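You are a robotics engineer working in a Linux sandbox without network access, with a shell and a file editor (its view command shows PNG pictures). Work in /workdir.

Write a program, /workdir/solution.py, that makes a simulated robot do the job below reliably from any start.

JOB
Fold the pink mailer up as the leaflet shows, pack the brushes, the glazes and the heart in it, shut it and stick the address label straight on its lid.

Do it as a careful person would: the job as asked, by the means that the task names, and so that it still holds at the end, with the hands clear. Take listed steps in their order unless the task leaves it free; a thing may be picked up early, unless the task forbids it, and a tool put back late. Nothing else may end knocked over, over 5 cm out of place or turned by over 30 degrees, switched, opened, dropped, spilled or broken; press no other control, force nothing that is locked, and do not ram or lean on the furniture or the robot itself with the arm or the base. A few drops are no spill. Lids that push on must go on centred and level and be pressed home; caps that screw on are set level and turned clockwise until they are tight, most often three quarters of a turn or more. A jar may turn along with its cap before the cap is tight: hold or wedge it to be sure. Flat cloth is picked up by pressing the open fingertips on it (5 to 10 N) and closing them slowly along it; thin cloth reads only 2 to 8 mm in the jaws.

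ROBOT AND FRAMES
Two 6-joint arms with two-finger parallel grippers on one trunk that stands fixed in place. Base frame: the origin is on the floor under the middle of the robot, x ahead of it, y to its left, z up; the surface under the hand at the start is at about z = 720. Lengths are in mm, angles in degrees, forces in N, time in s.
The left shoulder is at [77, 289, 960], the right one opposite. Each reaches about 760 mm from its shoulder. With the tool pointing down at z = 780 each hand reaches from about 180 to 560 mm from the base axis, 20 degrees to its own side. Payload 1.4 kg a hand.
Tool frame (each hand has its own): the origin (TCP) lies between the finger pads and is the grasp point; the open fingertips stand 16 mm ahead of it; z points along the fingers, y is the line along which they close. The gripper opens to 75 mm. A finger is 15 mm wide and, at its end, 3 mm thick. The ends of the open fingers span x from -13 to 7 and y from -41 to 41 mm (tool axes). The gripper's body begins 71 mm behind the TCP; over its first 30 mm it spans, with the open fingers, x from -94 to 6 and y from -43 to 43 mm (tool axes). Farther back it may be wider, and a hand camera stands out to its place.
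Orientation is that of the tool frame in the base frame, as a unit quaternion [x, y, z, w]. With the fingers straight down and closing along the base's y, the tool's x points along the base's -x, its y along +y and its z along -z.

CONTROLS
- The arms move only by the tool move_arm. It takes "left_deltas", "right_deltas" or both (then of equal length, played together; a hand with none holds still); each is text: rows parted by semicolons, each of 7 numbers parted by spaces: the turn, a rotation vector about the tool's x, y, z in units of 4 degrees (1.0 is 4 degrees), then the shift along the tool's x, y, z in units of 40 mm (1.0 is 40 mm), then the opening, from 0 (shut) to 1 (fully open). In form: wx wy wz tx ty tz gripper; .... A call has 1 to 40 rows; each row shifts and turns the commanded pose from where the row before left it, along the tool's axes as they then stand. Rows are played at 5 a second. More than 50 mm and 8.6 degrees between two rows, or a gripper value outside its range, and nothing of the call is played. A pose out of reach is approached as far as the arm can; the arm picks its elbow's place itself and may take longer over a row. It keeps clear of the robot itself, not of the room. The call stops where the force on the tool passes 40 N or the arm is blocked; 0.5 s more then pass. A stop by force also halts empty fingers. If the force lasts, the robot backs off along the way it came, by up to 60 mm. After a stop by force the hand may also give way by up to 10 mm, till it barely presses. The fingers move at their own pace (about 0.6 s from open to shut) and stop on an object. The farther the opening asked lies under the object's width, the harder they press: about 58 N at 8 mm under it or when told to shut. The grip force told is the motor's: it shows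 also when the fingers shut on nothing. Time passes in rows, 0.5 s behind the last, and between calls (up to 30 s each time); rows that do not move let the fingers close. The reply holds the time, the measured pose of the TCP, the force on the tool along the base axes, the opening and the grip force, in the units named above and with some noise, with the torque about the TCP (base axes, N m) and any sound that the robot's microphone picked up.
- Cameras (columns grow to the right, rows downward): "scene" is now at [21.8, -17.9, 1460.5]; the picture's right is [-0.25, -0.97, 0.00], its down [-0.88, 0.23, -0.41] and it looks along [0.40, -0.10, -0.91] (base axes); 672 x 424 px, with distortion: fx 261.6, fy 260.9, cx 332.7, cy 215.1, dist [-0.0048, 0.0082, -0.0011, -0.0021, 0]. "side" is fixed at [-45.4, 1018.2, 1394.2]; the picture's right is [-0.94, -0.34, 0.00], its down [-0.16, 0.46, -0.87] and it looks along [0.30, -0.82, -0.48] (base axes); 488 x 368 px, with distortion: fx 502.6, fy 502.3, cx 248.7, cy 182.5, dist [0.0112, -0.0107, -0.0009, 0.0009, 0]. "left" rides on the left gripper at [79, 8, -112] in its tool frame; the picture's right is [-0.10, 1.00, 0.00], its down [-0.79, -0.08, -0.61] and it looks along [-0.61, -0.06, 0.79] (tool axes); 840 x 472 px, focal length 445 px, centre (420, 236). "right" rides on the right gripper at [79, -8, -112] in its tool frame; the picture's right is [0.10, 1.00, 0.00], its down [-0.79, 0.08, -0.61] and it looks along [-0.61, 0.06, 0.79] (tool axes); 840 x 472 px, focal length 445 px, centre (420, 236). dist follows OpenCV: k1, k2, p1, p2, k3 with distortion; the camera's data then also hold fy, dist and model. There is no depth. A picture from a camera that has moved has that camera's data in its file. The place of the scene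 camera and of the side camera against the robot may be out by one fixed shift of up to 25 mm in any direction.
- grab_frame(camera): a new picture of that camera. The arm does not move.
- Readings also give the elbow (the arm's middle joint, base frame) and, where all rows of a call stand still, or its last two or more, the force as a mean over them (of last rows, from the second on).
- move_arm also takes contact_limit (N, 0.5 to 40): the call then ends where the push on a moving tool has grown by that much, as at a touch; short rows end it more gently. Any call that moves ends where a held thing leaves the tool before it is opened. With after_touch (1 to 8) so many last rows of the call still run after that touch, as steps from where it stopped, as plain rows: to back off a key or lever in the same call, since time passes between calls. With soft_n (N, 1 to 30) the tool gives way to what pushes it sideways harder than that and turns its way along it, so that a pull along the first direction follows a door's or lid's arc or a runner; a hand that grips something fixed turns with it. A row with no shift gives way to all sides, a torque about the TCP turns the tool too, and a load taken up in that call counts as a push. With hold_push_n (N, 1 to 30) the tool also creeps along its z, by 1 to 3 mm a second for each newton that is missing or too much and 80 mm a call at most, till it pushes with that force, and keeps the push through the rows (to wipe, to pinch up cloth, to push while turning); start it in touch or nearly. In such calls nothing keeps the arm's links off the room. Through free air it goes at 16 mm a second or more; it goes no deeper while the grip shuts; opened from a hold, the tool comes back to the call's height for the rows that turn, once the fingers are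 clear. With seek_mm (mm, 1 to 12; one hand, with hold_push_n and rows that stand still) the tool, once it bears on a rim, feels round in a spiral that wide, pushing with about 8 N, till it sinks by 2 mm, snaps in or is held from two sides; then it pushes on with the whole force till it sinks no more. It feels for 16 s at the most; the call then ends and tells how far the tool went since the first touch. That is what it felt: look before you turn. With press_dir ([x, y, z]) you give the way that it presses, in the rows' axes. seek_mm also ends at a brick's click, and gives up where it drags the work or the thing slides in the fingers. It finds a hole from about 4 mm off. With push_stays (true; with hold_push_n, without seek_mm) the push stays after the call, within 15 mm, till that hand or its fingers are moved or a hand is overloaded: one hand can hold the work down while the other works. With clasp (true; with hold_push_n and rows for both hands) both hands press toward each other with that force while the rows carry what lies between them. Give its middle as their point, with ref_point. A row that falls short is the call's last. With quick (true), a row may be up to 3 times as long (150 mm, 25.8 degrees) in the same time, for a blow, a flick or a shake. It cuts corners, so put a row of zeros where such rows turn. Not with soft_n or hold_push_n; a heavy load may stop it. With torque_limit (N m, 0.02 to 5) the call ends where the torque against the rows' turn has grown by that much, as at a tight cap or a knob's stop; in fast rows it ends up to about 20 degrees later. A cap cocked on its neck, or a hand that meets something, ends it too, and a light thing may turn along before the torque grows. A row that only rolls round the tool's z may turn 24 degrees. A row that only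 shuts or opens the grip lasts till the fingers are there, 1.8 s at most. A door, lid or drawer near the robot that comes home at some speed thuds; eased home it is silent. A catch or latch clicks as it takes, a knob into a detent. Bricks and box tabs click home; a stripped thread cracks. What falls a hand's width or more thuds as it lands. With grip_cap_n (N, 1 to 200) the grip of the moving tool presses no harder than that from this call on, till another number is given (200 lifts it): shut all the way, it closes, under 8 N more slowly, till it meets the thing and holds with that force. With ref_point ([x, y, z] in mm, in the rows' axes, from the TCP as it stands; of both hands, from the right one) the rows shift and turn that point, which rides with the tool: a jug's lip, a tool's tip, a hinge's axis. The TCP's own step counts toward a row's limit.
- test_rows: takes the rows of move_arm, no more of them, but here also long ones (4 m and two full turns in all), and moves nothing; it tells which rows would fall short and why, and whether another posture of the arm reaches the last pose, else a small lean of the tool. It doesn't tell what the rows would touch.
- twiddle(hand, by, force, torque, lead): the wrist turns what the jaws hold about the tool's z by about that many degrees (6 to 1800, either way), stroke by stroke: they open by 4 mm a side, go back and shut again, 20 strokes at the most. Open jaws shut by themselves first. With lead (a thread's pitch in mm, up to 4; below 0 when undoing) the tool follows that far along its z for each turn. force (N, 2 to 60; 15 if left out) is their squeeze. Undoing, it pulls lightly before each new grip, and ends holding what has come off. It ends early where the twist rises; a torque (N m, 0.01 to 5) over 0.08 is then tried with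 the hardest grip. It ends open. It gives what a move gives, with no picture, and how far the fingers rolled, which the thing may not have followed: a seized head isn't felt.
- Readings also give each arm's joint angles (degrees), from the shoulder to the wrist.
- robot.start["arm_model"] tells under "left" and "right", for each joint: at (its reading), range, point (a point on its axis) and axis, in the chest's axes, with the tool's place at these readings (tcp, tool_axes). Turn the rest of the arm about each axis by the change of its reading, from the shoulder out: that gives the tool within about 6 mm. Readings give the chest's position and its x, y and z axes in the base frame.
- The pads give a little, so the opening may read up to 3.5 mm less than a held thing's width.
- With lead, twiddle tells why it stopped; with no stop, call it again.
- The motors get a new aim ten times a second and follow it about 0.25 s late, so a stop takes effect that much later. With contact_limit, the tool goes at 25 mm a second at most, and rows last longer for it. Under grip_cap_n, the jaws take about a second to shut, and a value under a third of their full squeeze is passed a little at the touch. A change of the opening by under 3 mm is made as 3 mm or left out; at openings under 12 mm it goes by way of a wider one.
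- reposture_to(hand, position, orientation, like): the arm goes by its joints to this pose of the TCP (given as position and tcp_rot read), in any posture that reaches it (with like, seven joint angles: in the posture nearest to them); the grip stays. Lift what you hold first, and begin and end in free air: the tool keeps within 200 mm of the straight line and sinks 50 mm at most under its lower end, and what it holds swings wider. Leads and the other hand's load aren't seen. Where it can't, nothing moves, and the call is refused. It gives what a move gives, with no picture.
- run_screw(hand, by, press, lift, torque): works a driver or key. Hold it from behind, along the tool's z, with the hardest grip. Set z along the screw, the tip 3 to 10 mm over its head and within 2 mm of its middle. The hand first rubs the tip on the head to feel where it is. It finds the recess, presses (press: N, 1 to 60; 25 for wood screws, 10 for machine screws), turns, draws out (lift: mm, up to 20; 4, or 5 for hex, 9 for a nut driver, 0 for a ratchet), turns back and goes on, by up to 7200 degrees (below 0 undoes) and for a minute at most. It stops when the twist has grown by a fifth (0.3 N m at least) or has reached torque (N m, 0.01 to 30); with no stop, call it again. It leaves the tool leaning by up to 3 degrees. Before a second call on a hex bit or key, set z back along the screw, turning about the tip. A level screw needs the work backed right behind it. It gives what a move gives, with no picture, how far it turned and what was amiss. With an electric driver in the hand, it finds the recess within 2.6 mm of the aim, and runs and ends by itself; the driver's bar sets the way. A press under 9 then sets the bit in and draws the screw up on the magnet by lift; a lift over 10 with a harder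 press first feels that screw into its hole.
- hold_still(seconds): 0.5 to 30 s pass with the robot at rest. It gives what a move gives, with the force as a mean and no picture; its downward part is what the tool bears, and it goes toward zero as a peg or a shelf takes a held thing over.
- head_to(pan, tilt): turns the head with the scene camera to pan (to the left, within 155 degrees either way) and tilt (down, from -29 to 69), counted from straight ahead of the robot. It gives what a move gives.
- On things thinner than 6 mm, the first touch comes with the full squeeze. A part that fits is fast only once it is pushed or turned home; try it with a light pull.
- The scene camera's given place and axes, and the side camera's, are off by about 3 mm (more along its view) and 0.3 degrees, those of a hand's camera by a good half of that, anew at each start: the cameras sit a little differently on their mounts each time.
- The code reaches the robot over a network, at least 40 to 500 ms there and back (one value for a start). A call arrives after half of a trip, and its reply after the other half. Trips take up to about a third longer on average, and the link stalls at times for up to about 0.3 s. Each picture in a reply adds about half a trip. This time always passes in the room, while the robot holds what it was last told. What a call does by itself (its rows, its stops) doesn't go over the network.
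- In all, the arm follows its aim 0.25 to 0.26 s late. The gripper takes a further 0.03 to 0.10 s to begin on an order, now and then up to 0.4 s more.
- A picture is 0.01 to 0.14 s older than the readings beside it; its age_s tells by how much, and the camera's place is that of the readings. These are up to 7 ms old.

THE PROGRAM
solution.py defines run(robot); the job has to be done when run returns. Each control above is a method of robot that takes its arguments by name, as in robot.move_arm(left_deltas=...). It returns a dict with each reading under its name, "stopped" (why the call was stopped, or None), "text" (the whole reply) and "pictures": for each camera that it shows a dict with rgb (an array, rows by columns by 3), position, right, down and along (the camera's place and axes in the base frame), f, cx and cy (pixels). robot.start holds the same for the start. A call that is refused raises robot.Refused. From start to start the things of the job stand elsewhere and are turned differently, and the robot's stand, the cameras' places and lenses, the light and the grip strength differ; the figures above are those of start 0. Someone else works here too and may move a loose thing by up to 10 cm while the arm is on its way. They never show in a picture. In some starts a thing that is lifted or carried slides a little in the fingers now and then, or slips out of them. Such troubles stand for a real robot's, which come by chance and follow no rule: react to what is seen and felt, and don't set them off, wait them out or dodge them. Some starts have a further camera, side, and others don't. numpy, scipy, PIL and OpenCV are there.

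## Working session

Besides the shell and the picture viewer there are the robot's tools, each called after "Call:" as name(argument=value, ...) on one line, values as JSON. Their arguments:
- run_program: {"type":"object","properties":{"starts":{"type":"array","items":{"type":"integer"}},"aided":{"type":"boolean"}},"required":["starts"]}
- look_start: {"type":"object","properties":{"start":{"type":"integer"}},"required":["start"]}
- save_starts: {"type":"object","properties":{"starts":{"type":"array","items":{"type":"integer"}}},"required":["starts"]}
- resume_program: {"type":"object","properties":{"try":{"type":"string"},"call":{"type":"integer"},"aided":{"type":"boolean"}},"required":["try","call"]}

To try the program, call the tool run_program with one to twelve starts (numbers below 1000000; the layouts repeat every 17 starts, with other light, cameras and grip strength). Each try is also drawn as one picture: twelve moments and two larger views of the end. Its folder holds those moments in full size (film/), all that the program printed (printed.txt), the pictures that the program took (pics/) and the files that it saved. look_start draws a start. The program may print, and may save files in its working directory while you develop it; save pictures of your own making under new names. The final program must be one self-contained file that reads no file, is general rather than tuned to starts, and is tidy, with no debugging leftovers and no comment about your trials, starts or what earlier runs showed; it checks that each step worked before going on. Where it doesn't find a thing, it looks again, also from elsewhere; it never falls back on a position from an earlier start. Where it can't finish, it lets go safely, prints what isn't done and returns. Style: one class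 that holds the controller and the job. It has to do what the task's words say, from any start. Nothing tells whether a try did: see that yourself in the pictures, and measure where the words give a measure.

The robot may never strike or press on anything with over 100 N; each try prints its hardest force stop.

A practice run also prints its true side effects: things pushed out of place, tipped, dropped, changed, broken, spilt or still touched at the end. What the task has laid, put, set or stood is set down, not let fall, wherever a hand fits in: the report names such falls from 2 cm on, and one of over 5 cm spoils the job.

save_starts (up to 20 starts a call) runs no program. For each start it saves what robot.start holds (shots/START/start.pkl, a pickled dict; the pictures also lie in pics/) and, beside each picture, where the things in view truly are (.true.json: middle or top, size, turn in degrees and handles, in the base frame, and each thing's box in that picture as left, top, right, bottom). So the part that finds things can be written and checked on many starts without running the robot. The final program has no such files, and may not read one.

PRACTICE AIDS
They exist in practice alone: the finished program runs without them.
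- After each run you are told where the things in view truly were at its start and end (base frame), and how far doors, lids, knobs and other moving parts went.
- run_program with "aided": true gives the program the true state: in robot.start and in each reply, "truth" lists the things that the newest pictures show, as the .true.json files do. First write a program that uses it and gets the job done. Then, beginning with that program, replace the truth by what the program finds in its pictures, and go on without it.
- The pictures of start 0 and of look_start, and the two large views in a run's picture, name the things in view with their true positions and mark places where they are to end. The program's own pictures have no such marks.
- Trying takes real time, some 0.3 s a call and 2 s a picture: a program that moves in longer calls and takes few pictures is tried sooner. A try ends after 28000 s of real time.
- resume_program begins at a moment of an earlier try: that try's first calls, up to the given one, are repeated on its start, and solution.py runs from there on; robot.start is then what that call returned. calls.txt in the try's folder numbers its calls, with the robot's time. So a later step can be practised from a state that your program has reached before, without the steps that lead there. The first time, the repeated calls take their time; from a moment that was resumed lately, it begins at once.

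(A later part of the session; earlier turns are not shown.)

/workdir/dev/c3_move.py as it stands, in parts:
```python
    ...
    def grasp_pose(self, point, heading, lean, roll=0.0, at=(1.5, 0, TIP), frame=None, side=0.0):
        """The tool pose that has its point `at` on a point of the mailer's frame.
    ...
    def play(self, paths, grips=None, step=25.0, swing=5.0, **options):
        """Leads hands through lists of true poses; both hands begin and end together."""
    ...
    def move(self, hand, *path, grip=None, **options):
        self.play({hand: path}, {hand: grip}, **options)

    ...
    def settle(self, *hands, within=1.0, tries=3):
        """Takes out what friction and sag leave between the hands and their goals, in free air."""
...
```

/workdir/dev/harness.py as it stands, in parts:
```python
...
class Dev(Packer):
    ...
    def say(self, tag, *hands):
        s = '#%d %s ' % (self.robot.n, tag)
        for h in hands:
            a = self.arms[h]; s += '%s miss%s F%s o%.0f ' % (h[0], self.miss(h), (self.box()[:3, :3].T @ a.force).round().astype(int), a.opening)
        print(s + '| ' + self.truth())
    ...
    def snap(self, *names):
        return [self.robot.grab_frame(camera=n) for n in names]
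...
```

```bash
cd /workdir/dev; cat c0_head.py c1_arm.py
```

```text
"""Fold a roll-end mailer, pack it, shut it and label it, with two soft arms and their cameras."""
from types import SimpleNamespace

import cv2
import numpy as np
from scipy.ndimage import map_coordinates
from scipy.spatial.transform import Rotation

HANDS = ('left', 'right')
SIDE = {'left': -1, 'right': 1}     # sign of the mailer's X on each hand's side
TABLE = 720.0                       # height of the table top
CARD = 2.5                          # thickness of the card
TIP = 16.0                          # the fingertips stand this far ahead of the TCP
DOWN = np.diag([-1.0, 1.0, -1.0])   # tool pointing down, camera toward the robot


class Failed(Exception):
    """A step of the job could not be done."""


# ---------------------------------------------------------------- geometry

def unit(v):
    v = np.asarray(v, float)
    return v / np.linalg.norm(v)


def turn(vector):
    """Rotation matrix of a rotation vector in degrees."""
    return cv2.Rodrigues(np.radians(np.asarray(vector, float)))[0]


def rx(a):
    return turn([a, 0, 0])


def ry(a):
    return turn([0, a, 0])


def rz(a):
    return turn([0, 0, a])


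def rotvec(R):
    return np.degrees(Rotation.from_matrix(R).as_rotvec())


def pose(p=(0, 0, 0), R=np.eye(3)):
    T = np.eye(4)
    T[:3, :3], T[:3, 3] = R, p
    return T


def inverse(T):
    return pose(-T[:3, :3].T @ T[:3, 3], T[:3, :3].T)


def about(point, R):
    """The motion that turns by R about a point."""
    return pose(point - R @ point, R)


def apply(T, points):
    return np.asarray(points, float) @ T[:3, :3].T + T[:3, 3]


def nudge(v):
    return pose(v[:3], turn(v[3:6]))


def difference(A, B):
    """Shift and turn that lead from pose B to pose A, along the outer axes."""
    return np.r_[A[:3, 3] - B[:3, 3], rotvec(A[:3, :3] @ B[:3, :3].T)]


def blend(A, B, share):
    d = difference(B, A) * share
    return pose(A[:3, 3] + d[:3], turn(d[3:]) @ A[:3, :3])


def between(A, B, step, swing):
    """Poses after A up to B, at most `step` mm and `swing` degrees apart."""
    d = difference(B, A)
    n = int(max(1, np.ceil(np.linalg.norm(d[:3]) / step), np.ceil(np.linalg.norm(d[3:]) / swing)))
    return [blend(A, B, i / n) for i in range(1, n + 1)]


def wrap(angle, period=360.0):
    return (angle + period / 2) % period - period / 2


def project(cam, T, points):
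    """Pixels and depths of points, seen by a camera at pose T."""
    c = (points - T[:3, 3]) @ T[:3, :3]
    depth = np.maximum(c[..., 2], 1.0)
    x, y = c[..., 0] / depth, c[..., 1] / depth
    if cam.dist is not None:
        k1, k2, p1, p2, k3 = cam.dist
        r2 = np.minimum(x * x + y * y, 4.0)
        k = 1 + r2 * (k1 + r2 * (k2 + r2 * k3))
        x, y = (x * k + 2 * p1 * x * y + p2 * (r2 + 2 * x * x),
                y * k + 2 * p2 * x * y + p1 * (r2 + 2 * y * y))
    return np.stack([cam.fx * x + cam.cx, cam.fy * y + cam.cy], -1), c[..., 2]


def sample(image, uv, outside=np.nan):
    return map_coordinates(image, [uv[..., 1], uv[..., 0]], order=1, cval=outside)


# ---------------------------------------------------------------- the mailer
# Its frame: origin on the table under the middle of the floor, X to the right, Y toward the lid.

def make_panels():
    """Each panel: parent, a point on its crease, the crease's direction, outline in the flat blank."""
    def whole(half):
        return half + [(-x, y) for x, y in half[::-1]]

    panels = {
        'floor': (None, (0, 0), (1, 0), whole([(98.2, -59), (98.2, 59)])),
        'front': ('floor', (0, -59), (-1, 0),
                  whole([(4, -111.5), (9, -115.5), (11, -121.9), (95, -121.9), (95, -59)])),
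        'back': ('floor', (0, 59), (1, 0), whole([(95, 59), (95, 122)])),
        'lid': ('back', (0, 122), (1, 0), whole([(87.7, 122), (87.7, 236.5)])),
        'flap': ('lid', (0, 236.5), (1, 0),
                 whole([(82.7, 236.5), (82.7, 273), (80, 283), (72, 291.3), (61, 294.2)])),
    }
    ear = [(95, 62), (146, 62), (150, 66), (150, 104), (124, 118.3), (95, 120)]
    for hand, s in SIDE.items():
        for name, parent, x, outline in (
                ('front ear', 'front', 95, [(x, -y) for x, y in ear[::-1]]),
                ('back ear', 'back', 95, ear),
                ('outer', 'floor', 98.2, [(98.2, -60.5), (161.2, -60.5), (161.2, 60.5), (98.2, 60.5)]),
                ('top', hand + ' outer', 161.2,
                 [(161.2, -56.7), (168.2, -56.4), (168.2, 56.4), (161.2, 56.7)]),
                ('inner', hand + ' top', 168.2,
                 [(168.2, -56.4), (229.3, -53.5), (229.3, 53.5), (168.2, 56.4)]),
                ('wing', 'lid', 87.7, [(87.7, 124), (97, 126.3), (105, 130), (115, 138), (128.3, 152.7),
                                       (141.1, 174.5), (141.1, 212), (87.7, 230.5)])):
            panels[f'{hand} {name}'] = (parent, (s * x, 0), (0, -s), [(s * u, v) for u, v in outline][::s])
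    return panels


def rim_points(outline, spacing=4.0):
    """Points along an anticlockwise outline, with their outward normals."""
    points, normals = [], []
    corners = np.array(outline, float)
    for a, b in zip(corners, np.roll(corners, -1, 0)):
        length = np.linalg.norm(b - a)
        d = (b - a) / length
        for t in np.linspace(2, length - 2, int(length / spacing)):
            points.append([*(a + d * t), CARD / 2])
            normals.append([d[1], -d[0], 0])
    return np.array(points), np.array(normals)


PANELS = make_panels()
CREASES = [name for name in PANELS if name != 'floor']
RIMS = {name: rim_points(panel[3]) for name, panel in PANELS.items()}


def panel_poses(angles):
    """For each panel the motion that takes it from the flat blank to its place at these crease angles."""
    poses = {'floor': np.eye(4)}
    for name in CREASES:
        parent, point, axis, _ = PANELS[name]
        R = turn(np.array([*axis, 0]) * angles.get(name, 0.0))
        poses[name] = poses[parent] @ about(np.array([*point, CARD / 2]), R)
    return poses


# ---------------------------------------------------------------- what is estimated
# One Gaussian estimate holds the mailer's place and creases and the errors of the cameras and arms.

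BOX = slice(0, 3)
FOLDS = slice(3, 3 + len(CREASES))
ERRORS = {'scene': slice(FOLDS.stop, FOLDS.stop + 6),
          'left': slice(FOLDS.stop + 6, FOLDS.stop + 26),
          'right': slice(FOLDS.stop + 26, FOLDS.stop + 46)}
STATES = ERRORS['right'].stop
SCENE_SPREAD = [12, 12, 15, 0.3, 0.3, 0.3]
# An arm's errors: six joint offsets, shift and tilt of its base, the camera's mount, sag of the wrist.
ARM_SPREAD = [0.7, 0.8, 0.6, 3, 2.5, 3, 9, 4, 2, 0.5, 0.6, 1.5, 1.5, 2.5, 0.2, 0.2, 0.2, 0.02, 0.2, 0.4]
SHOT_SPREAD = [0.4, 0.4, 0.4, 0.08, 0.08, 0.08]     # what differs from one picture to the next


class Packer:
    """The controller of the two arms, and the job."""

    def __init__(self, robot):
        self.robot = robot
        self.arms = {hand: self.read_model(robot.start, hand) for hand in HANDS}
        self.take(robot.start)
        self.x = np.zeros(STATES)
        spread = np.zeros(STATES)
        spread[ERRORS['scene']] = SCENE_SPREAD
        for hand in HANDS:
            spread[ERRORS[hand]] = ARM_SPREAD
        self.P = np.diag(np.maximum(spread, 0.01) ** 2)
        for hand, arm in self.arms.items():
            arm.grip = min(1.0, arm.opening / 75)
            self.resync(hand)

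    # ------------------------------------------------------------ kinematics

    @staticmethod
    def read_model(start, hand):
        model, used = start['arm_model'][hand], [0, 1, 3, 4, 5, 6]
        chest = np.array(start['chest position'])
        axes = np.array(model['axis'])[used]
        tool = Rotation.from_matrix(np.array(model['tool_axes']).T).as_matrix()
        return SimpleNamespace(
            zero=np.array(model['at'])[used], limits=np.array(model['range'])[used],
            points=np.array(model['point'])[used] + chest, axes=axes / np.linalg.norm(axes, axis=1)[:, None],
            tool=pose(np.array(model['tcp']) + chest, tool), q=None, way=np.zeros(6))

    def take(self, reply):
        """Keeps the readings of a reply."""
        self.reply = reply
        for hand, arm in self.arms.items():
            q = np.array(reply[hand + '_joint angles'])[[0, 1, 3, 4, 5, 6]]
            if arm.q is not None:
                arm.way = np.where(np.abs(q - arm.q) > 0.25, np.sign(q - arm.q), arm.way)
            arm.q = q
            arm.read = pose(reply[hand + '_position'], Rotation.from_quat(reply[hand + '_tcp_rot']).as_matrix())
            arm.opening = reply[hand + '_opening']
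            arm.force = np.array(reply[hand + '_contact_force'])

    def chain(self, hand, q):
        """The tool's pose and the joints' places and axes at joint angles q."""
        arm, T, points, axes = self.arms[hand], np.eye(4), [], []
        for point, axis, angle in zip(arm.points, arm.axes, q - arm.zero):
            points.append(apply(T, point))
            axes.append(T[:3, :3] @ axis)
            T = T @ about(point, turn(axis * angle))
        return T @ arm.tool, np.array(points), np.array(axes)

    def jacobian(self, hand, q):
        T, points, axes = self.chain(hand, q)
        return T, np.vstack([np.radians(np.cross(axes, T[:3, 3] - points)).T, axes.T])

    def solve(self, hand, goal, q):
        """Joint angles for a pose, from a guess; and how many degrees are left to the nearest limit."""
        q, weight = np.array(q, float), np.array([1, 1, 1, 3, 3, 3.0])
        for _ in range(25):
            T, J = self.jacobian(hand, q)
            miss = difference(goal, T)
            if np.abs(miss).max() < 0.02:
                limits = self.arms[hand].limits
                return q, min(np.min(q - limits[:, 0]), np.min(limits[:, 1] - q), q[2] - 15)
            J = J * weight[:, None]
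            step = np.linalg.solve(J.T @ J + 0.01 * np.eye(6), J.T @ (miss * weight))
            q += step * min(1.0, 25 / np.abs(step).max())
        return q, -99.0

    def load(self, hand, q):
        """Roughly the torques of the arm's own weight about its joints, in N m."""
        T, p, axes = self.chain(hand, q)
        torque = np.zeros(6)
        for centre, mass, last in (((p[1] + p[2]) / 2, 1.4, 2), ((p[2] + p[3]) / 2, 1.0, 3),
                                   (p[4], 0.8, 4), (apply(T, [-44, 0, -100]), 0.7, 6)):
            moment = np.cross(centre - p[:last], [0, 0, -0.00981 * mass])
            torque[:last] += (moment * axes[:last]).sum(1)
        return torque - [0, 10, 5, 0.5, 0, 0]

    def offset(self, hand, q, errors=None, way=0.0, load=None):
        """The motion that leads from where the tool is read to where it truly is."""
        e = self.x[ERRORS[hand]] if errors is None else errors
        load = self.load(hand, q) if load is None else load
        sag = load * [0, 0.035 + e[17], 0, 0.7 + e[18], 0.4 + e[19], 0]
        play = way * np.array([0.11, 0.03, 0, 0.01, 0.05, 0.04])
        tilt = turn([e[9] - 0.35 * SIDE[hand], e[10] - 1.0, 0])
        base = pose(e[6:9]) @ about(self.arms[hand].points[0], tilt)
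        return base @ self.chain(hand, q + e[:6] + sag - play)[0] @ inverse(self.chain(hand, q)[0])

    def tool(self, hand):
        """The best estimate of where the tool truly is."""
        arm = self.arms[hand]
        return self.offset(hand, arm.q, way=arm.way) @ arm.read

    def joints_for(self, hand, goal, q):
        """Joint readings at which the tool truly is at the goal, and the margin to the limits."""
        for _ in range(3):
            last = q
            q, margin = self.solve(hand, inverse(self.offset(hand, q)) @ goal, q)
            if np.abs(q - last).max() < 1.5:
                break
        return q, margin
```

```bash
cd /workdir/dev; cat c2_see.py c3_move.py
```

```text
    # ------------------------------------------------------------ pictures

    def shot(self, name):
        """A new picture, with its camera's data and the measures of colour that are used."""
        return self.develop(name, self.robot.grab_frame(camera=name)['pictures'][name])

    def develop(self, name, picture):
        R = Rotation.from_matrix(np.array([picture[k] for k in ('right', 'down', 'along')]).T).as_matrix()
        rgb = cv2.GaussianBlur(picture['rgb'].astype(np.float32), (0, 0), 0.8)
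        light = rgb.mean(-1)
        cam = SimpleNamespace(
            name=name, told=pose(picture['position'], R), fx=picture['f'], fy=picture.get('fy', picture['f']),
            cx=picture['cx'], cy=picture['cy'], dist=picture.get('dist'), raw=picture['rgb'], rgb=rgb,
            light=light, pink=(rgb[..., 0] + rgb[..., 2] - 2 * rgb[..., 1]) / (light + 8))
        if name in HANDS:
            arm = self.arms[name]
            cam.q, cam.way, cam.load = arm.q, arm.way, self.load(name, arm.q)
        cam.hidden = self.robot_mask(cam)
        return cam

    def camera(self, cam, x=None):
        """The true pose of a picture's camera."""
        e = (self.x if x is None else x)[ERRORS[cam.name]]
        if cam.name == 'scene':
            return pose(cam.told[:3, 3] + e[:3], turn(e[3:]) @ cam.told[:3, :3])
        return self.offset(cam.name, cam.q, e, cam.way, cam.load) @ cam.told @ nudge(e[11:17])

    def robot_mask(self, cam):
        """Where the robot may hide things in a picture."""
        T, mask = self.camera(cam), np.zeros(cam.light.shape, np.uint8)
        for hand, arm in self.arms.items():
            if hand != cam.name:
                p = self.chain(hand, arm.q)[1]
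                for a, b in ((p[0], p[2]), (p[2], p[3]), (p[3], p[5])):
                    for centre in np.linspace(a, b, 12):
                        uv, depth = project(cam, T, centre)
                        if depth > 60 and np.abs(uv).max() < 3000:
                            cv2.circle(mask, (int(uv[0]), int(uv[1])), int(cam.fx * 62 / depth), 1, -1)
        return mask.astype(np.float32)

    # ------------------------------------------------------------ following the mailer

    def box(self, x=None):
        x = self.x if x is None else x
        return pose([x[0], x[1], TABLE], rz(x[2]))

    def angles(self, x=None):
        return dict(zip(CREASES, (self.x if x is None else x)[FOLDS]))

    def assume(self, index, value, spread):
        """Replaces one entry of the estimate."""
        self.x[index] = value
        self.P[index, :] = self.P[:, index] = 0
        self.P[index, index] = spread ** 2

    def expect(self, angles, spread):
        for name, angle in angles.items():
            self.assume(FOLDS.start + CREASES.index(name), angle, spread)

    def loosen(self, shift, swing):
        """Allows for the mailer having slid."""
        self.P[BOX, BOX] += np.diag([shift, shift, swing]) ** 2.0

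    def silhouette(self, cam, T, poses):
        """The mailer as a camera at T, in the mailer's frame, would see it."""
        mask = np.zeros(cam.light.shape, np.uint8)
        for name, panel in PANELS.items():
            for z in (0.0, CARD):
                uv, depth = project(cam, T, apply(poses[name], [(*p, z) for p in panel[3]]))
                if depth.min() > 10:
                    cv2.fillPoly(mask, [np.round(uv * 8).astype(np.int32)], 1, shift=3)
        return mask.astype(np.float32)

    def outline(self, cam, T, poses):
        """Points of the mailer's outline in a picture: panel, place in the blank, pixel and normal."""
        mask, found = self.silhouette(cam, T, poses), []
        for k, name in enumerate(PANELS):
            points, normals = RIMS[name]
            eye = apply(inverse(poses[name]), T[:3, 3])
            points = points + [0, 0, CARD / 2 * np.sign(eye[2] - CARD / 2)]
            uv, depth = project(cam, T, apply(poses[name], points))
            along = project(cam, T, apply(poses[name], points + np.cross(normals, [0, 0, 1])))[0] - uv
            out = project(cam, T, apply(poses[name], points + normals))[0] - uv
            n = np.c_[along[:, 1], -along[:, 0]] / (np.linalg.norm(along, axis=1)[:, None] + 1e-9)
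            n *= np.sign((n * out).sum(1))[:, None]
            gap = (2 + 3.5 * cam.fx / np.maximum(depth, 30))[:, None]
            keep = ((depth > 30) & (sample(mask, uv + n * gap, 1) < 0.1) & (sample(mask, uv + n * 2 * gap, 1) < 0.1)
                    & (sample(mask, uv - n * 3, 0) > 0.9) & (sample(cam.hidden, uv, 1) < 0.1))
            found.append((np.full(keep.sum(), k), points[keep], uv[keep], n[keep]))
        return [np.concatenate(part) for part in zip(*found)]

    @staticmethod
    def pink_edges(cam, uv, n, reach):
        """Along each normal the nearest step from pink to something that is neither pink nor the robot."""
        widest = np.ceil(reach.max())
        t = np.arange(-widest - 3, widest + 3.1, 0.5)
        line = uv[:, None] + n[:, None] * t[None, :, None]
        pink, light = sample(cam.pink, line), sample(cam.light, line)
        inner, outer, t = pink[:, :-12], pink[:, 12:], t[6:-6]
        step = (pink * light)[:, 4:-8] - (pink * light)[:, 8:-4]
        good = ((inner > 0.15) & (inner - outer > 0.2) & (outer < 0.12) & (light[:, 12:] > 0.55 * light[:, :-12])
                & (np.abs(t) <= reach[:, None]))
        score = np.where(good, step * (1 - 0.4 * np.abs(t) / reach[:, None]), 0)
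        best = np.nan_to_num(score).argmax(1)
        return score[np.arange(len(best)), best] > 4, uv + n * t[best][:, None]

    def track(self, cams, rounds=9):
        """Fits the estimate to the mailer's outline in pictures. Returns how many points agree."""
        size = STATES + 6 * len(cams)
        start = np.r_[self.x, np.zeros(size - STATES)]
        prior = np.diag(np.r_[np.zeros(STATES), np.tile(SHOT_SPREAD, len(cams))] ** 2)
        prior[:STATES, :STATES] = self.P
        x, P, known, agree = start.copy(), prior, np.linalg.inv(prior), 0
        for turn_no in range(rounds):
            H, g, agree = known.copy(), known @ (start - x), 0
            for k, cam in enumerate(cams):
                own = slice(STATES + 6 * k, STATES + 6 * k + 6)
                panel, points, uv, n, J = self.outline_slopes(cam, x, own)
                if len(uv) == 0:
                    continue
                doubt = np.sqrt(np.einsum('ij,jk,ik->i', J, prior, J))
                reach = np.clip(2.5 * doubt * 0.62 ** turn_no, 3, 70)
                found, seen = self.pink_edges(cam, uv, n, reach)
                miss = ((seen - uv) * n).sum(1)
                weight = found / (1 + (miss / (0.35 * reach)) ** 2) / np.maximum(1.5, 0.3 * reach) ** 2
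                H += J.T @ (J * weight[:, None])
                g += J.T @ (weight * miss)
                agree += int((found & (np.abs(miss) < 1.5)).sum())
            P = np.linalg.inv(H)
            x += P @ g
        self.x, self.P = x[:STATES], P[:STATES, :STATES]
        return agree

    def outline_slopes(self, cam, x, own):
        """The outline at an estimate, and how far it moves along its normals with each entry."""
        def view(x):
            return inverse(self.box(x)) @ self.camera(cam, x) @ nudge(x[own])

        T, poses = view(x), panel_poses(self.angles(x))
        panel, points, uv, n = self.outline(cam, T, poses)
        frames = np.array(list(poses.values()))[panel]
        places = np.einsum('nij,nj->ni', frames[:, :3, :3], points) + frames[:, :3, 3]
        J = np.zeros((len(uv), len(x)))
        for i in np.r_[BOX, ERRORS[cam.name], own]:
            other = x.copy()
            other[i] += 0.01
            J[:, i] = ((project(cam, view(other), places)[0] - uv) * n).sum(1) / 0.01
        for k, name in enumerate(PANELS):
            while PANELS[name][0] and (panel == k).any():
                parent, point, axis, _ = PANELS[name]
                axis, arm = poses[parent][:3, :3] @ [*axis, 0], places[panel == k] - apply(poses[parent], [*point, 1])
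                moved = project(cam, T, places[panel == k] + np.radians(0.1) * np.cross(axis, arm))[0]
                J[panel == k, FOLDS.start + CREASES.index(name)] = ((moved - uv[panel == k]) * n[panel == k]).sum(1) * 10
                name = parent
        return panel, points, uv, n, J

    def top_view(self, cam, image, frame, half, scale, height=0.0):
        """A picture redrawn as seen from above, on a plane of a frame; `scale` is mm a pixel."""
        X, Y = np.meshgrid(np.arange(-half[0], half[0] + 0.1, scale), np.arange(-half[1], half[1] + 0.1, scale))
        uv, depth = project(cam, self.camera(cam), apply(frame, np.stack([X, Y, np.full_like(X, height)], -1)))
        uv[depth < 20] = -99
        uv = np.clip(uv, -99, 9999).astype(np.float32)
        return cv2.remap(image, uv[..., 0], uv[..., 1], cv2.INTER_LINEAR)

    def search_blank(self, cam):
        """The place and turn of the flat blank, sought over the whole table."""
        frame, half, scale = pose([400, 0, TABLE]), (620, 780), 5.0
        vote = np.where(cam.pink > 0.17, 1.0, np.where(cam.light > 75, -1.0, 0.0)) * (1 - cam.hidden)
        view = self.top_view(cam, vote.astype(np.float32), frame, half, scale)
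        best = (-1.0, None)
        for yaw in range(0, 360, 3):
            shape = np.zeros((129, 129), np.uint8)
            for panel in PANELS.values():
                corners = np.array(panel[3]) @ rz(yaw)[:2, :2].T / scale + 64
                cv2.fillPoly(shape, [np.round(corners * 8).astype(np.int32)], 1, shift=3)
            shape = 2.0 * shape - cv2.dilate(shape, np.ones((9, 9)))
            _, score, _, (u, v) = cv2.minMaxLoc(cv2.matchTemplate(view, shape.astype(np.float32), cv2.TM_CCORR))
            if score / np.abs(shape).sum() > best[0]:
                best = (score / np.abs(shape).sum(),
                        [400 - half[0] + (u + 64) * scale, -half[1] + (v + 64) * scale, wrap(yaw)])
        return best

    # ------------------------------------------------------------ motion

    def grasp_pose(self, point, heading, lean, roll=0.0, at=(1.5, 0, TIP), frame=None, side=0.0):
        """The tool pose that has its point `at` on a point of the mailer's frame.

        The fingers lean by `lean` from straight down toward `heading` (0: +X, 90: +Y);
        with no roll the camera is on the side they come from.
        """
        T = pose(point, rz(heading) @ rx(side) @ ry(-lean) @ DOWN @ rz(roll)) @ pose(-np.array(at, float))
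        return (self.box() if frame is None else frame) @ T

    def rows(self, hand, goals, grips):
        """Rows that lead the tool through these true poses."""
        arm, text = self.arms[hand], []
        for goal, grip in zip(goals, grips):
            q, margin = self.joints_for(hand, goal, arm.aim)
            if margin < 0:
                raise Failed(f'the {hand} arm cannot reach {goal[:3, 3].round()}')
            arm.drag = np.clip(arm.drag + (q - arm.aim) * 4, -1, 1)
            arm.aim, arm.goal = q, goal
            command = self.chain(hand, q + arm.trim + arm.drag * self.friction(hand, q))[0]
            text.append(self.row(arm, command, grip))
        return text

    @staticmethod
    def row(arm, command, grip):
        D = inverse(arm.command) @ command
        arm.command, arm.grip = command, grip
        return ' '.join(f'{v:.5f}' for v in (*rotvec(D[:3, :3]) / 4, *D[:3, 3] / 40, grip))

    def friction(self, hand, q):
        return np.array([0.2, 0.7, 0.6, 0.3, 0.3, 0.3])

    def play(self, paths, grips=None, step=25.0, swing=5.0, **options):
        """Leads hands through lists of true poses; both hands begin and end together."""
        goals = {}
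        for hand, path in paths.items():
            goals[hand] = [self.arms[hand].goal]
            for T in path:
                goals[hand] += between(goals[hand][-1], T, step, swing)
        count = max(len(g) for g in goals.values()) - 1
        rows = {}
        for hand, g in goals.items():
            places = np.linspace(0, len(g) - 1, count + 1)[1:]
            spread = [blend(g[int(np.ceil(p)) - 1], g[int(np.ceil(p))], p + 1 - np.ceil(p)) for p in places]
            grip = (grips or {}).get(hand)
            rows[hand] = self.rows(hand, spread, np.full(count, self.arms[hand].grip if grip is None else grip))
        for k in range(0, count, 40):
            self.send({hand: r[k:k + 40] for hand, r in rows.items()}, **options)

    def send(self, rows, **options):
        self.take(self.robot.move_arm(**{hand + '_deltas': '; '.join(r) for hand, r in rows.items()}, **options))
        if self.reply['stopped'] or 'out of reach' in self.reply['text']:
            for hand in rows:
                self.resync(hand)
            raise Failed('the arm was stopped: ' + str(self.reply['stopped']))

    def move(self, hand, *path, grip=None, **options):
        self.play({hand: path}, {hand: grip}, **options)

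    def miss(self, hand):
        """How far the fingertips are from their goal, in the mailer's axes."""
        return self.box()[:3, :3].T @ (apply(self.tool(hand), [0, 0, TIP]) - apply(self.arms[hand].goal, [0, 0, TIP]))

    def settle(self, *hands, within=1.0, tries=3):
        """Takes out what friction and sag leave between the hands and their goals, in free air."""
        for _ in range(tries):
            rows = {}
            for hand in hands:
                arm = self.arms[hand]
                if np.linalg.norm(self.miss(hand)) > within:
                    arm.aim = self.joints_for(hand, arm.goal, arm.aim)[0]
                    short = arm.aim - arm.q
                    turned = (np.abs(short) > 0.12) & (short * arm.drag < 0)
                    arm.trim = np.clip(arm.trim + np.where(turned, 0, short), -2.5, 2.5)
                    arm.drag = np.where(turned, np.sign(short), arm.drag)
                    rows[hand] = self.rows(hand, [arm.goal], [arm.grip])
            if not rows:
                return
            self.send(rows)

    def reachable(self, hand, path, margin=3.0):
        q, last = self.arms[hand].aim, self.arms[hand].goal
        for T in path:
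            for goal in between(last, T, 60, 20):
                q, left = self.joints_for(hand, goal, q)
                if left < margin:
                    return False
            last = T
        return True

    def resync(self, hand):
        arm = self.arms[hand]
        arm.command, arm.goal, arm.aim = arm.read, self.tool(hand), arm.q.copy()
        arm.trim, arm.drag = np.zeros(6), np.zeros(6)

    def rest_pose(self, hand):
        return pose([300, -SIDE[hand] * 420, 950], DOWN)

    def rest(self, *hands):
        self.play({hand: [self.rest_pose(hand)] for hand in hands}, step=40, swing=7)

    def survey(self):
        """Finds the blank, and measures the errors of both arms against it."""
        self.rest(*HANDS)
        cam = self.shot('scene')
        score, place = self.search_blank(cam)
        for i, spread in enumerate((30, 30, 4)):
            self.assume(i, place[i], spread)
        self.track([cam])
        for hand in HANDS:
            centre = apply(self.box(), [0, 30, 0])
            shoulder = self.arms[hand].points[0]
            heading = np.degrees(np.arctan2(*(centre - shoulder)[1::-1]))
            for swing, lean, roll, back in ((0, 15, 0, 150), (-25, 35, 50, 160), (25, 35, -50, 160), (0, 5, 0, 110)):
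                for more in (0, 8, 16, 24):
                    T = self.grasp_pose(centre, heading + swing, lean + more, roll, (0, 0, back + 2 * more), np.eye(4))
                    if self.reachable(hand, [T]):
                        self.move(hand, T, grip=1, step=40, swing=7)
                        self.track([self.shot(hand)])
                        break
            self.rest(hand)
```

```bash
cd /workdir/dev; cat harness.py e1.py mk.sh last.sh
```

```text
import pickle, os, glob, json, time as _time
np.set_printoptions(precision=1, suppress=True, linewidth=190)
SHORT = {'front wall': 'F', 'back wall': 'B', 'lid': 'L', 'tuck flap': 'T', 'left front ear': 'lfe', 'left back ear': 'lbe', 'right front ear': 'rfe', 'right back ear': 'rbe',
         'left outer wall': 'lo', 'left wall top': 'lt', 'left inner wall': 'li', 'right outer wall': 'ro', 'right wall top': 'rt', 'right inner wall': 'ri', 'left lid wing': 'lw', 'right lid wing': 'rw'}
LONG = {'F': 'front', 'B': 'back', 'L': 'lid', 'T': 'flap', 'lfe': 'left front ear', 'lbe': 'left back ear', 'rfe': 'right front ear', 'rbe': 'right back ear', 'lo': 'left outer', 'lt': 'left top', 'li': 'left inner',
        'ro': 'right outer', 'rt': 'right top', 'ri': 'right inner', 'lw': 'left wing', 'rw': 'right wing'}
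class Counter:
    def __init__(s, robot, n=0): s.r, s.n, s.start, s.Refused, s.truth, s.extra = robot, n, robot.start, robot.Refused, {}, []
    def __getattr__(s, k):
        def f(**kw):
            r = getattr(s.r, k)(**kw); s.n += 1
            if r.get('truth'): s.truth = {t['name']: t for t in r['truth']}
            if k != 'grab_frame' and k != 'test_rows':
                ex = [l for l in r['text'].split('\n') if not l.startswith(('left_', 'right_', 'chest', 'head', 'time', 'left joints', 'right joints'))]
                if ex or r['stopped']: print('  !%d' % s.n, r['stopped'], ex)
            return r
        return f
class Dev(Packer):
    LOGQ = []
    def send(self, rows, **o):
        super().send(rows, **o)
        for h in rows:
            a = self.arms[h]; Dev.LOGQ.append((h, self.robot.n, a.aim, a.trim, a.drag, a.aim + a.trim + a.drag * self.friction(h, a.aim), a.q, self.load(h, a.q)))
    def truth(self):
        T = self.robot.truth; out = []
        for k, v in SHORT.items():
            t = T.get('pink mailer ' + k)
            if t and abs(t['now']) > 1.5: out.append('%s%d' % (v, t['now']))
        m = T.get('pink mailer')
        return (('box%s y%d t%d ' % ([int(v) for v in m['centre']], m['yaw'], m['tilt'])) if m else '') + ' '.join(out)
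    def say(self, tag, *hands):
        s = '#%d %s ' % (self.robot.n, tag)
        for h in hands:
            a = self.arms[h]; s += '%s miss%s F%s o%.0f ' % (h[0], self.miss(h), (self.box()[:3, :3].T @ a.force).round().astype(int), a.opening)
        print(s + '| ' + self.truth())
    def mark(self, name):
        d = {k: v for k, v in self.__dict__.items() if k not in ('robot', 'reply')}
        d['true0'] = getattr(self, 'true0', None)
        pickle.dump((self.robot.n, self.reply['time'], d), open('ck_%s.pkl' % name, 'wb')); print('MARK', name, 'call', self.robot.n)
    @classmethod
    def make(cls, robot, ck=None):
        if ck is None: return cls(Counter(robot))
        n, t, d = pickle.load(open(ck, 'rb')); j = cls.__new__(cls); j.__dict__.update(d); j.robot = Counter(robot, n); j.reply = robot.start
        return j
    def snap(self, *names):
        return [self.robot.grab_frame(camera=n) for n in names]
    def done(self): pickle.dump(Dev.LOGQ, open('logq.pkl', 'wb'))
def run(robot):
    j = Dev.make(robot, CK)
    try: experiment(j)
    finally: j.done()
CK='/workdir/runs/005_start8/ck_cal.pkl'
def experiment(j):
    j.snap('scene')
    L=lambda z: j.grasp_pose([-50,0,z],10,30)
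    j.move('left',L(60),grip=0); j.move('left',L(12)); j.settle('left'); j.move('left',L(-8),step=5); j.say('hold','left')
    R=lambda y,z: j.grasp_pose([55,y,z],180,15,at=(-4,-2,16),side=-10)
    j.move('right',R(-127,60),grip=0); j.move('right',R(-127,10)); j.settle('right'); j.say('above','right'); j.snap('scene')
    for y,z in ((-127,3),(-127,0),(-122,0),(-117,0),(-112,0),(-107,0)): j.move('right',R(y,z),step=3); j.say('y%d z%d'%(y,z),'right')
    j.snap('right')
    for a in (5,10,15,25,40,60,90):
        j.move('right',R(-59-48*np.cos(np.radians(a)),48*np.sin(np.radians(a))),step=4); j.say('a%d'%a,'right')
        if a in (15,60): j.snap('right')
    j.snap('side','scene')
    j.move('right',R(-110,55),step=5); j.say('back','right')
    j.robot.hold_still(seconds=5); j.say('5s')
    j.snap('scene'); j.say('end')
#!/bin/bash
cd /workdir/dev; cat c[0-9]_*.py harness.py $1 > ../solution.py; python3 -m py_compile ../solution.py
#!/bin/bash
cd /workdir; cat $(ls -d runs/*|tail -1)/printed.txt
```

```bash
cd /workdir; ls runs/007_start8 runs/007_start8/pics runs/007_start8/film; cat runs/007_start8/printed.txt; ls start0 start0/pics; cat shots/8/pics/*scene*.true.json | head -150
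```

```text
runs/007_start8:
calls.txt
film
film.png
logq.pkl
pics
printed.txt
solution.py

runs/007_start8/film:
00_38s.png
01_38s.png
02_39s.png
03_44s.png
04_53s.png
05_57s.png
06_68s.png
07_73s.png
08_73s.png
09_82s.png
10_82s.png
11_82s.png

runs/007_start8/pics:
029_scene.json
029_scene.png
030_scene.json
030_scene.png
044_scene.json
044_scene.png
052_right.json
052_right.png
056_right.json
056_right.png
061_right.json
061_right.png
064_side.json
064_side.png
065_scene.json
065_scene.png
069_scene.json
069_scene.png
#28 hold l miss[ 0.1  0.7 13.2] F[-6 -3 14] o0 | box[376, -2, 721] y-76 t0 
#33 above r miss[0.1 1.6 0.7] F[ 1 -1  0] o0 | box[376, -2, 721] y-76 t0 
#35 y-127 z3 r miss[-0.6  3.4  1.4] F[0 0 1] o0 | box[376, -2, 721] y-76 t0 
#36 y-127 z0 r miss[-0.6  3.6  3.2] F[ 1 -2  5] o0 | box[376, -2, 721] y-76 t0 
#37 y-122 z0 r miss[-1.  -1.2  3.3] F[ 0 -4  6] o0 | box[376, -2, 721] y-76 t0 
#38 y-117 z0 r miss[-0.6 -5.7  3.2] F[ 1 -5  7] o0 | box[376, -2, 721] y-76 t0 
#39 y-112 z0 r miss[ -0.5 -10.5   3.2] F[ 0 -5 10] o0 | box[376, -2, 721] y-76 t0 
#40 y-107 z0 r miss[ -0.6 -15.1   3.2] F[ 0 -6 11] o0 | box[376, -2, 721] y-76 t0 
#42 a5 r miss[  1.7 -11.2  -0.2] F[-1 -1  0] o0 | box[379, -3, 721] y-75 t0 
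#43 a10 r miss[  2.  -12.2  -2.9] F[-1 -1 -2] o0 | box[379, -3, 721] y-75 t0 
#44 a15 r miss[-3.2  0.5  2.2] F[ 0  1 -1] o0 | box[379, -3, 721] y-75 t0 
#46 a25 r miss[-4.1  1.2  2.2] F[-1  0 -1] o0 | box[379, -3, 721] y-75 t0 
#47 a40 r miss[-3.4  1.3  1.9] F[-1  0  0] o0 | box[379, -3, 721] y-75 t0 
#48 a60 r miss[-2.9  1.9  2.9] F[ 0  0 -1] o0 | box[379, -3, 721] y-75 t0 
#50 a90 r miss[-0.7  1.1  0.5] F[ 1 -2  1] o0 | box[379, -3, 721] y-75 t0 
#53 back r miss[ 1.3 -0.9  1.2] F[ 1 -1  0] o0 | box[379, -3, 721] y-75 t0 
#54 5s | box[379, -3, 721] y-75 t0 
#55 end | box[379, -3, 721] y-75 t0 
start0:
pics

start0/pics:
000_left.json
000_left.png
000_right.json
000_right.png
000_scene.json
000_scene.png
000_side.json
000_side.png
{"time_s": 0.0, "things": [{"name": "pink mailer", "centre": [375.0, -1.0, 721.0], "size": [196.0, 118.0, 3.0], "yaw": -76.0, "tilt": 0, "foot_top_z": [720.0, 723.0], "box": [292, 197, 363, 246]}, {"name": "brushes", "centre": [533.0, 399.0, 738.0], "size": [130.0, 28.0, 16.0], "yaw": -58.0, "tilt": 0, "foot_top_z": [730.0, 746.0], "box": [192, 168, 219, 189]}, {"name": "pink mailer inside", "top": [379.0, 0.0, 723.0], "size": [152.0, 91.0], "yaw": -76.0}, {"name": "glazes", "centre": [471.0, 357.0, 739.0], "size": [112.0, 26.0, 18.0], "yaw": -53.0, "tilt": 0, "foot_top_z": [730.0, 748.0], "box": [197, 184, 228, 206]}, {"name": "heart", "centre": [419.0, 298.0, 738.0], "size": [54.0, 49.0, 17.0], "yaw": -62.0, "tilt": 0, "foot_top_z": [730.0, 747.0], "box": [220, 199, 239, 215]}, {"name": "address label", "centre": [413.0, -312.0, 795.0], "size": [50.0, 76.0, 0.0], "yaw": -116.0, "tilt": 0, "foot_top_z": [795.0, 796.0], "box": [419, 183, 443, 209]}, {"name": "label feeder", "centre": [453.0, -332.0, 757.0], "size": [120.0, 118.0, 75.0], "yaw":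 -116.0, "tilt": 0, "foot_top_z": [720.0, 795.0], "box": [405, 165, 458, 216]}, {"name": "pink mailer left inner wall", "centre": [326.0, 192.0, 721.0], "handles": [[320.0, 215.0, 721.0]], "moves": "turns", "axis": [0.97, 0.25, 0.0], "pivot": [334.0, 162.0, 721.0], "now": 0.0, "shut_open": [90.0, 0.0], "box": [251, 218, 277, 256]}, {"name": "pink mailer left wall top", "centre": [334.0, 159.0, 721.0], "moves": "turns", "axis": [0.97, 0.25, 0.0], "pivot": [335.0, 155.0, 721.0], "now": -0.0, "shut_open": [90.0, 0.0], "box": [271, 218, 279, 251]}, {"name": "pink mailer left outer wall", "centre": [343.0, 125.0, 721.0], "moves": "turns", "axis": [0.97, 0.25, 0.0], "pivot": [351.0, 94.0, 721.0], "now": -0.0, "shut_open": [90.0, 0.0], "box": [272, 212, 300, 252]}, {"name": "pink mailer left back ear", "centre": [432.0, 139.0, 721.0], "handles": [[423.0, 158.0, 721.0]], "moves": "turns", "axis": [0.97, 0.25, 0.0], "pivot": [440.0, 114.0, 721.0], "now": 0.0, "shut_open": [90.0, 0.0], "box": [274, 196, 293, 215]}, {"name": "pink mailer left front ear", "centre": [259.0, 94.0, 721.0], "handles": [[258.0, 115.0, 721.0]], "moves": "turns", "axis": [0.97, 0.25, 0.0], "pivot": [263.0, 68.0, 721.0], "now": -0.0, "shut_open": [90.0, 0.0], "box": [284, 247, 306, 267]}, {"name": "goods board", "centre": [471.0, 357.0, 725.0], "size": [170.0, 240.0, 10.0], "yaw": -56.0, "tilt": 0, "foot_top_z": [720.0, 730.0], "box": [177, 163, 257, 239]}, {"name": "pink mailer right inner wall", "centre": [425.0, -194.0, 721.0], "handles": [[431.0, -216.0, 721.0]], "moves": "turns", "axis": [-0.97, -0.25, 0.0], "pivot": [417.0, -164.0, 721.0], "now": 0.0, "shut_open": [90.0, 0.0], "box": [371, 190, 401, 223]}, {"name": "pink mailer right front ear", "centre": [319.0, -140.0, 721.0], "handles": [[328.0, -160.0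, 721.0]], "moves": "turns", "axis": [-0.97, -0.25, 0.0], "pivot": [311.0, -116.0, 721.0], "now": -0.0, "shut_open": [90.0, 0.0], "box": [362, 226, 383, 248]}, {"name": "pink mailer left lid wing", "centre": [523.0, 151.0, 721.0], "handles": [[529.0, 176.0, 721.0]], "moves": "turns", "axis": [0.97, 0.25, 0.0], "pivot": [526.0, 127.0, 721.0], "now": 0.0, "shut_open": [90.0, 0.0], "box": [270, 169, 291, 195]}]}
```

View /workdir/start0/pics/000_side.png

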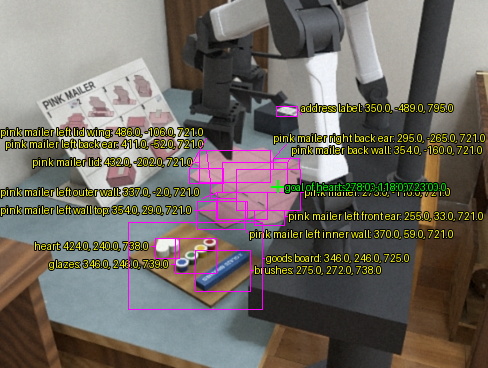

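```bash
cd /workdir/runs/007_start8; python3 -c "
from PIL import Image
ims=[Image.open('pics/%s.png'%n).rotate(180) for n in ('052_right','056_right','061_right')]+[Image.open('pics/064_side.png').resize((626,472))]
W=Image.new('RGB',(1680,944))
for i,m in enumerate(ims): W.paste(m,((i%2)*840,(i//2)*472))
W.save('/tmp/m.png')
print(Image.open('film/05_57s.png').size)
"; cat calls.txt | tail -40 | cut -c1-200
```

```text
(640, 400)
16 31.5 s move_arm
17 31.6 s grab_frame
18 34.9 s move_arm
19 35.0 s grab_frame
20 38.3 s move_arm
21 38.4 s grab_frame
22 38.6 s grab_frame
23 42.9 s move_arm
24 43.9 s move_arm
25 44.8 s move_arm
26 45.7 s move_arm
27 46.5 s move_arm
28 47.9 s move_arm
29 53.0 s move_arm
30 54.0 s move_arm
31 54.8 s move_arm
32 55.7 s move_arm
33 56.6 s move_arm
34 56.7 s grab_frame
35 58.0 s move_arm
36 59.0 s move_arm
37 60.1 s move_arm
38 61.1 s move_arm
39 62.1 s move_arm
40 63.2 s move_arm
41 63.3 s grab_frame
42 64.4 s move_arm
43 65.4 s move_arm
44 66.4 s move_arm
45 66.5 s grab_frame
46 67.8 s move_arm
47 69.3 s move_arm
48 70.9 s move_arm
49 71.0 s grab_frame
50 73.1 s move_arm
51 73.2 s grab_frame
52 73.4 s grab_frame
53 76.4 s move_arm
54 82.0 s hold_still
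55 82.2 s grab_frame
```

View /tmp/m.png

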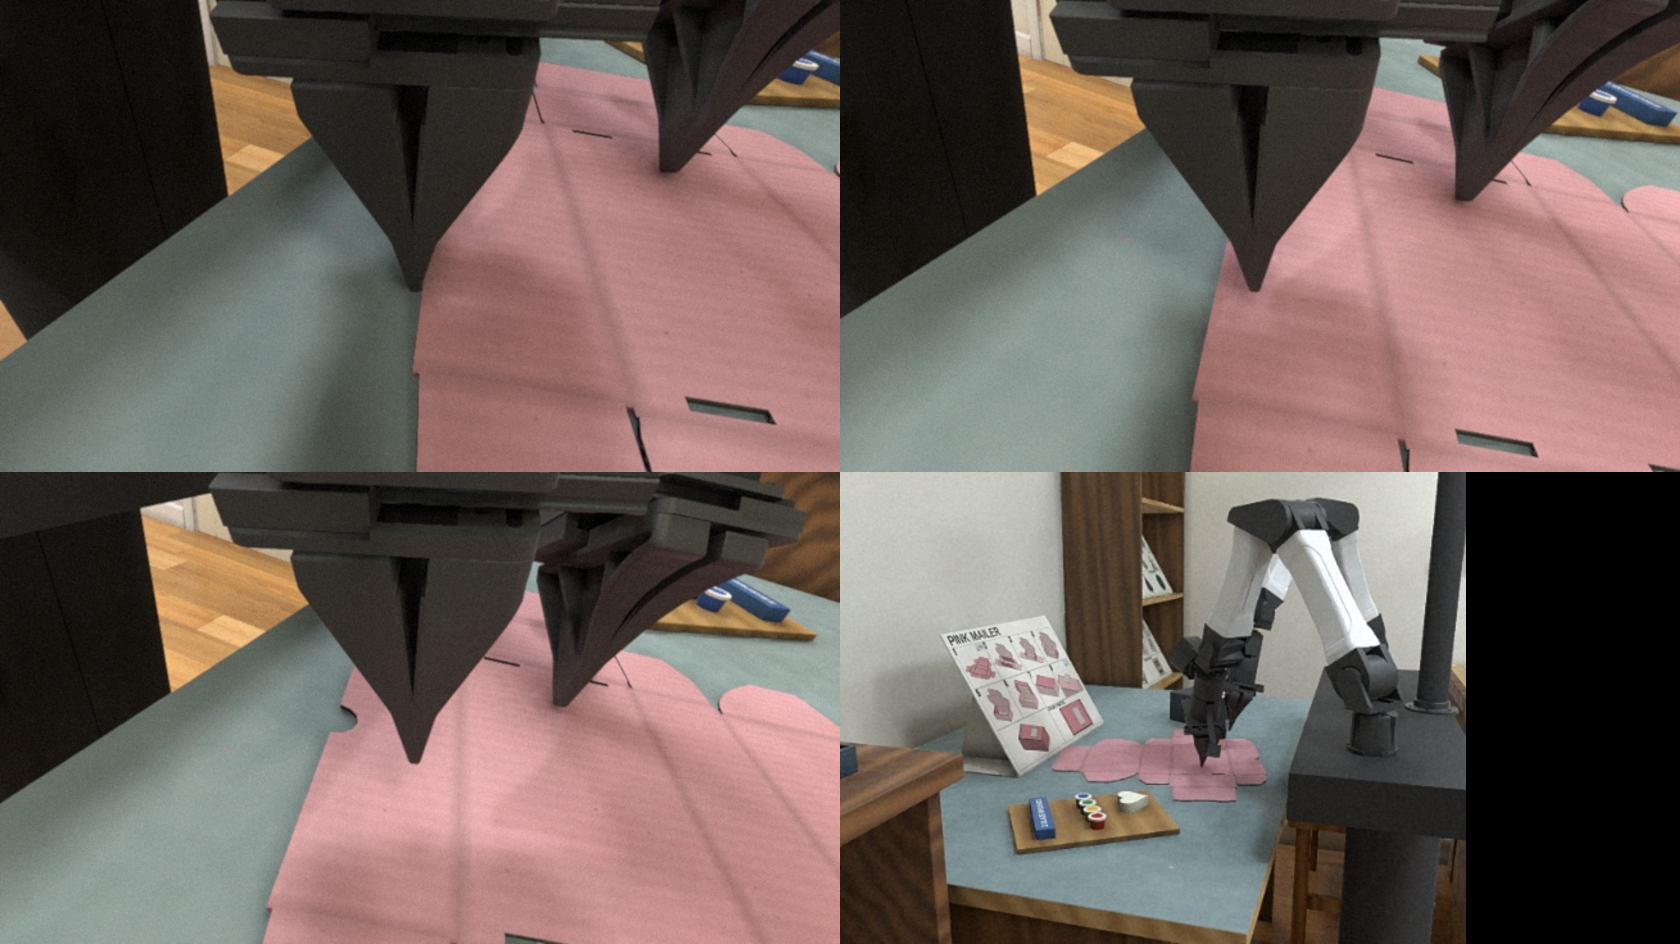

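```bash
cd /workdir/dev; cat > e2.py <<'EOF'
CK='/workdir/runs/005_start8/ck_cal.pkl'
def experiment(j):
    j.snap('scene')
    L=lambda z,y=0: j.grasp_pose([-50,y,z],10,30)
    j.move('left',L(60),grip=0); j.move('left',L(12)); j.settle('left'); j.move('left',L(-9),step=5); j.say('hold','left')
    R=lambda y,z,s=-15: j.grasp_pose([55,y,z],180,0,at=(1.5,15,16),side=s)
    j.move('right',R(-128,60),grip=0.4); j.move('right',R(-128,10)); j.settle('right'); j.say('above','right')
    for y,z in ((-128,1),(-128,-1),(-112,0)): j.move('right',R(y,z),step=3); j.say('y%d z%d'%(y,z),'right')
    j.play({'left':[L(-9,-15)],'right':[R(-97,1)]},step=4); j.say('push','right','left')
    j.snap('right')
    for a in (8,16,25,40,60):
        r=38
        j.move('right',R(-59-63*np.cos(np.radians(a))+25*np.cos(np.radians(a)),(63-25)*np.sin(np.radians(a))+3),step=4); j.say('a%d'%a,'right','left')
        if a in (16,60): j.snap('right')
    j.snap('side','scene'); j.say('peak')
    j.move('right',R(-135,55),step=5); j.say('back','right')
    j.robot.hold_still(seconds=5); j.say('5s')
    j.snap('scene'); j.say('end')
EOF
./mk.sh e2.py
```

```text
(no output)
```

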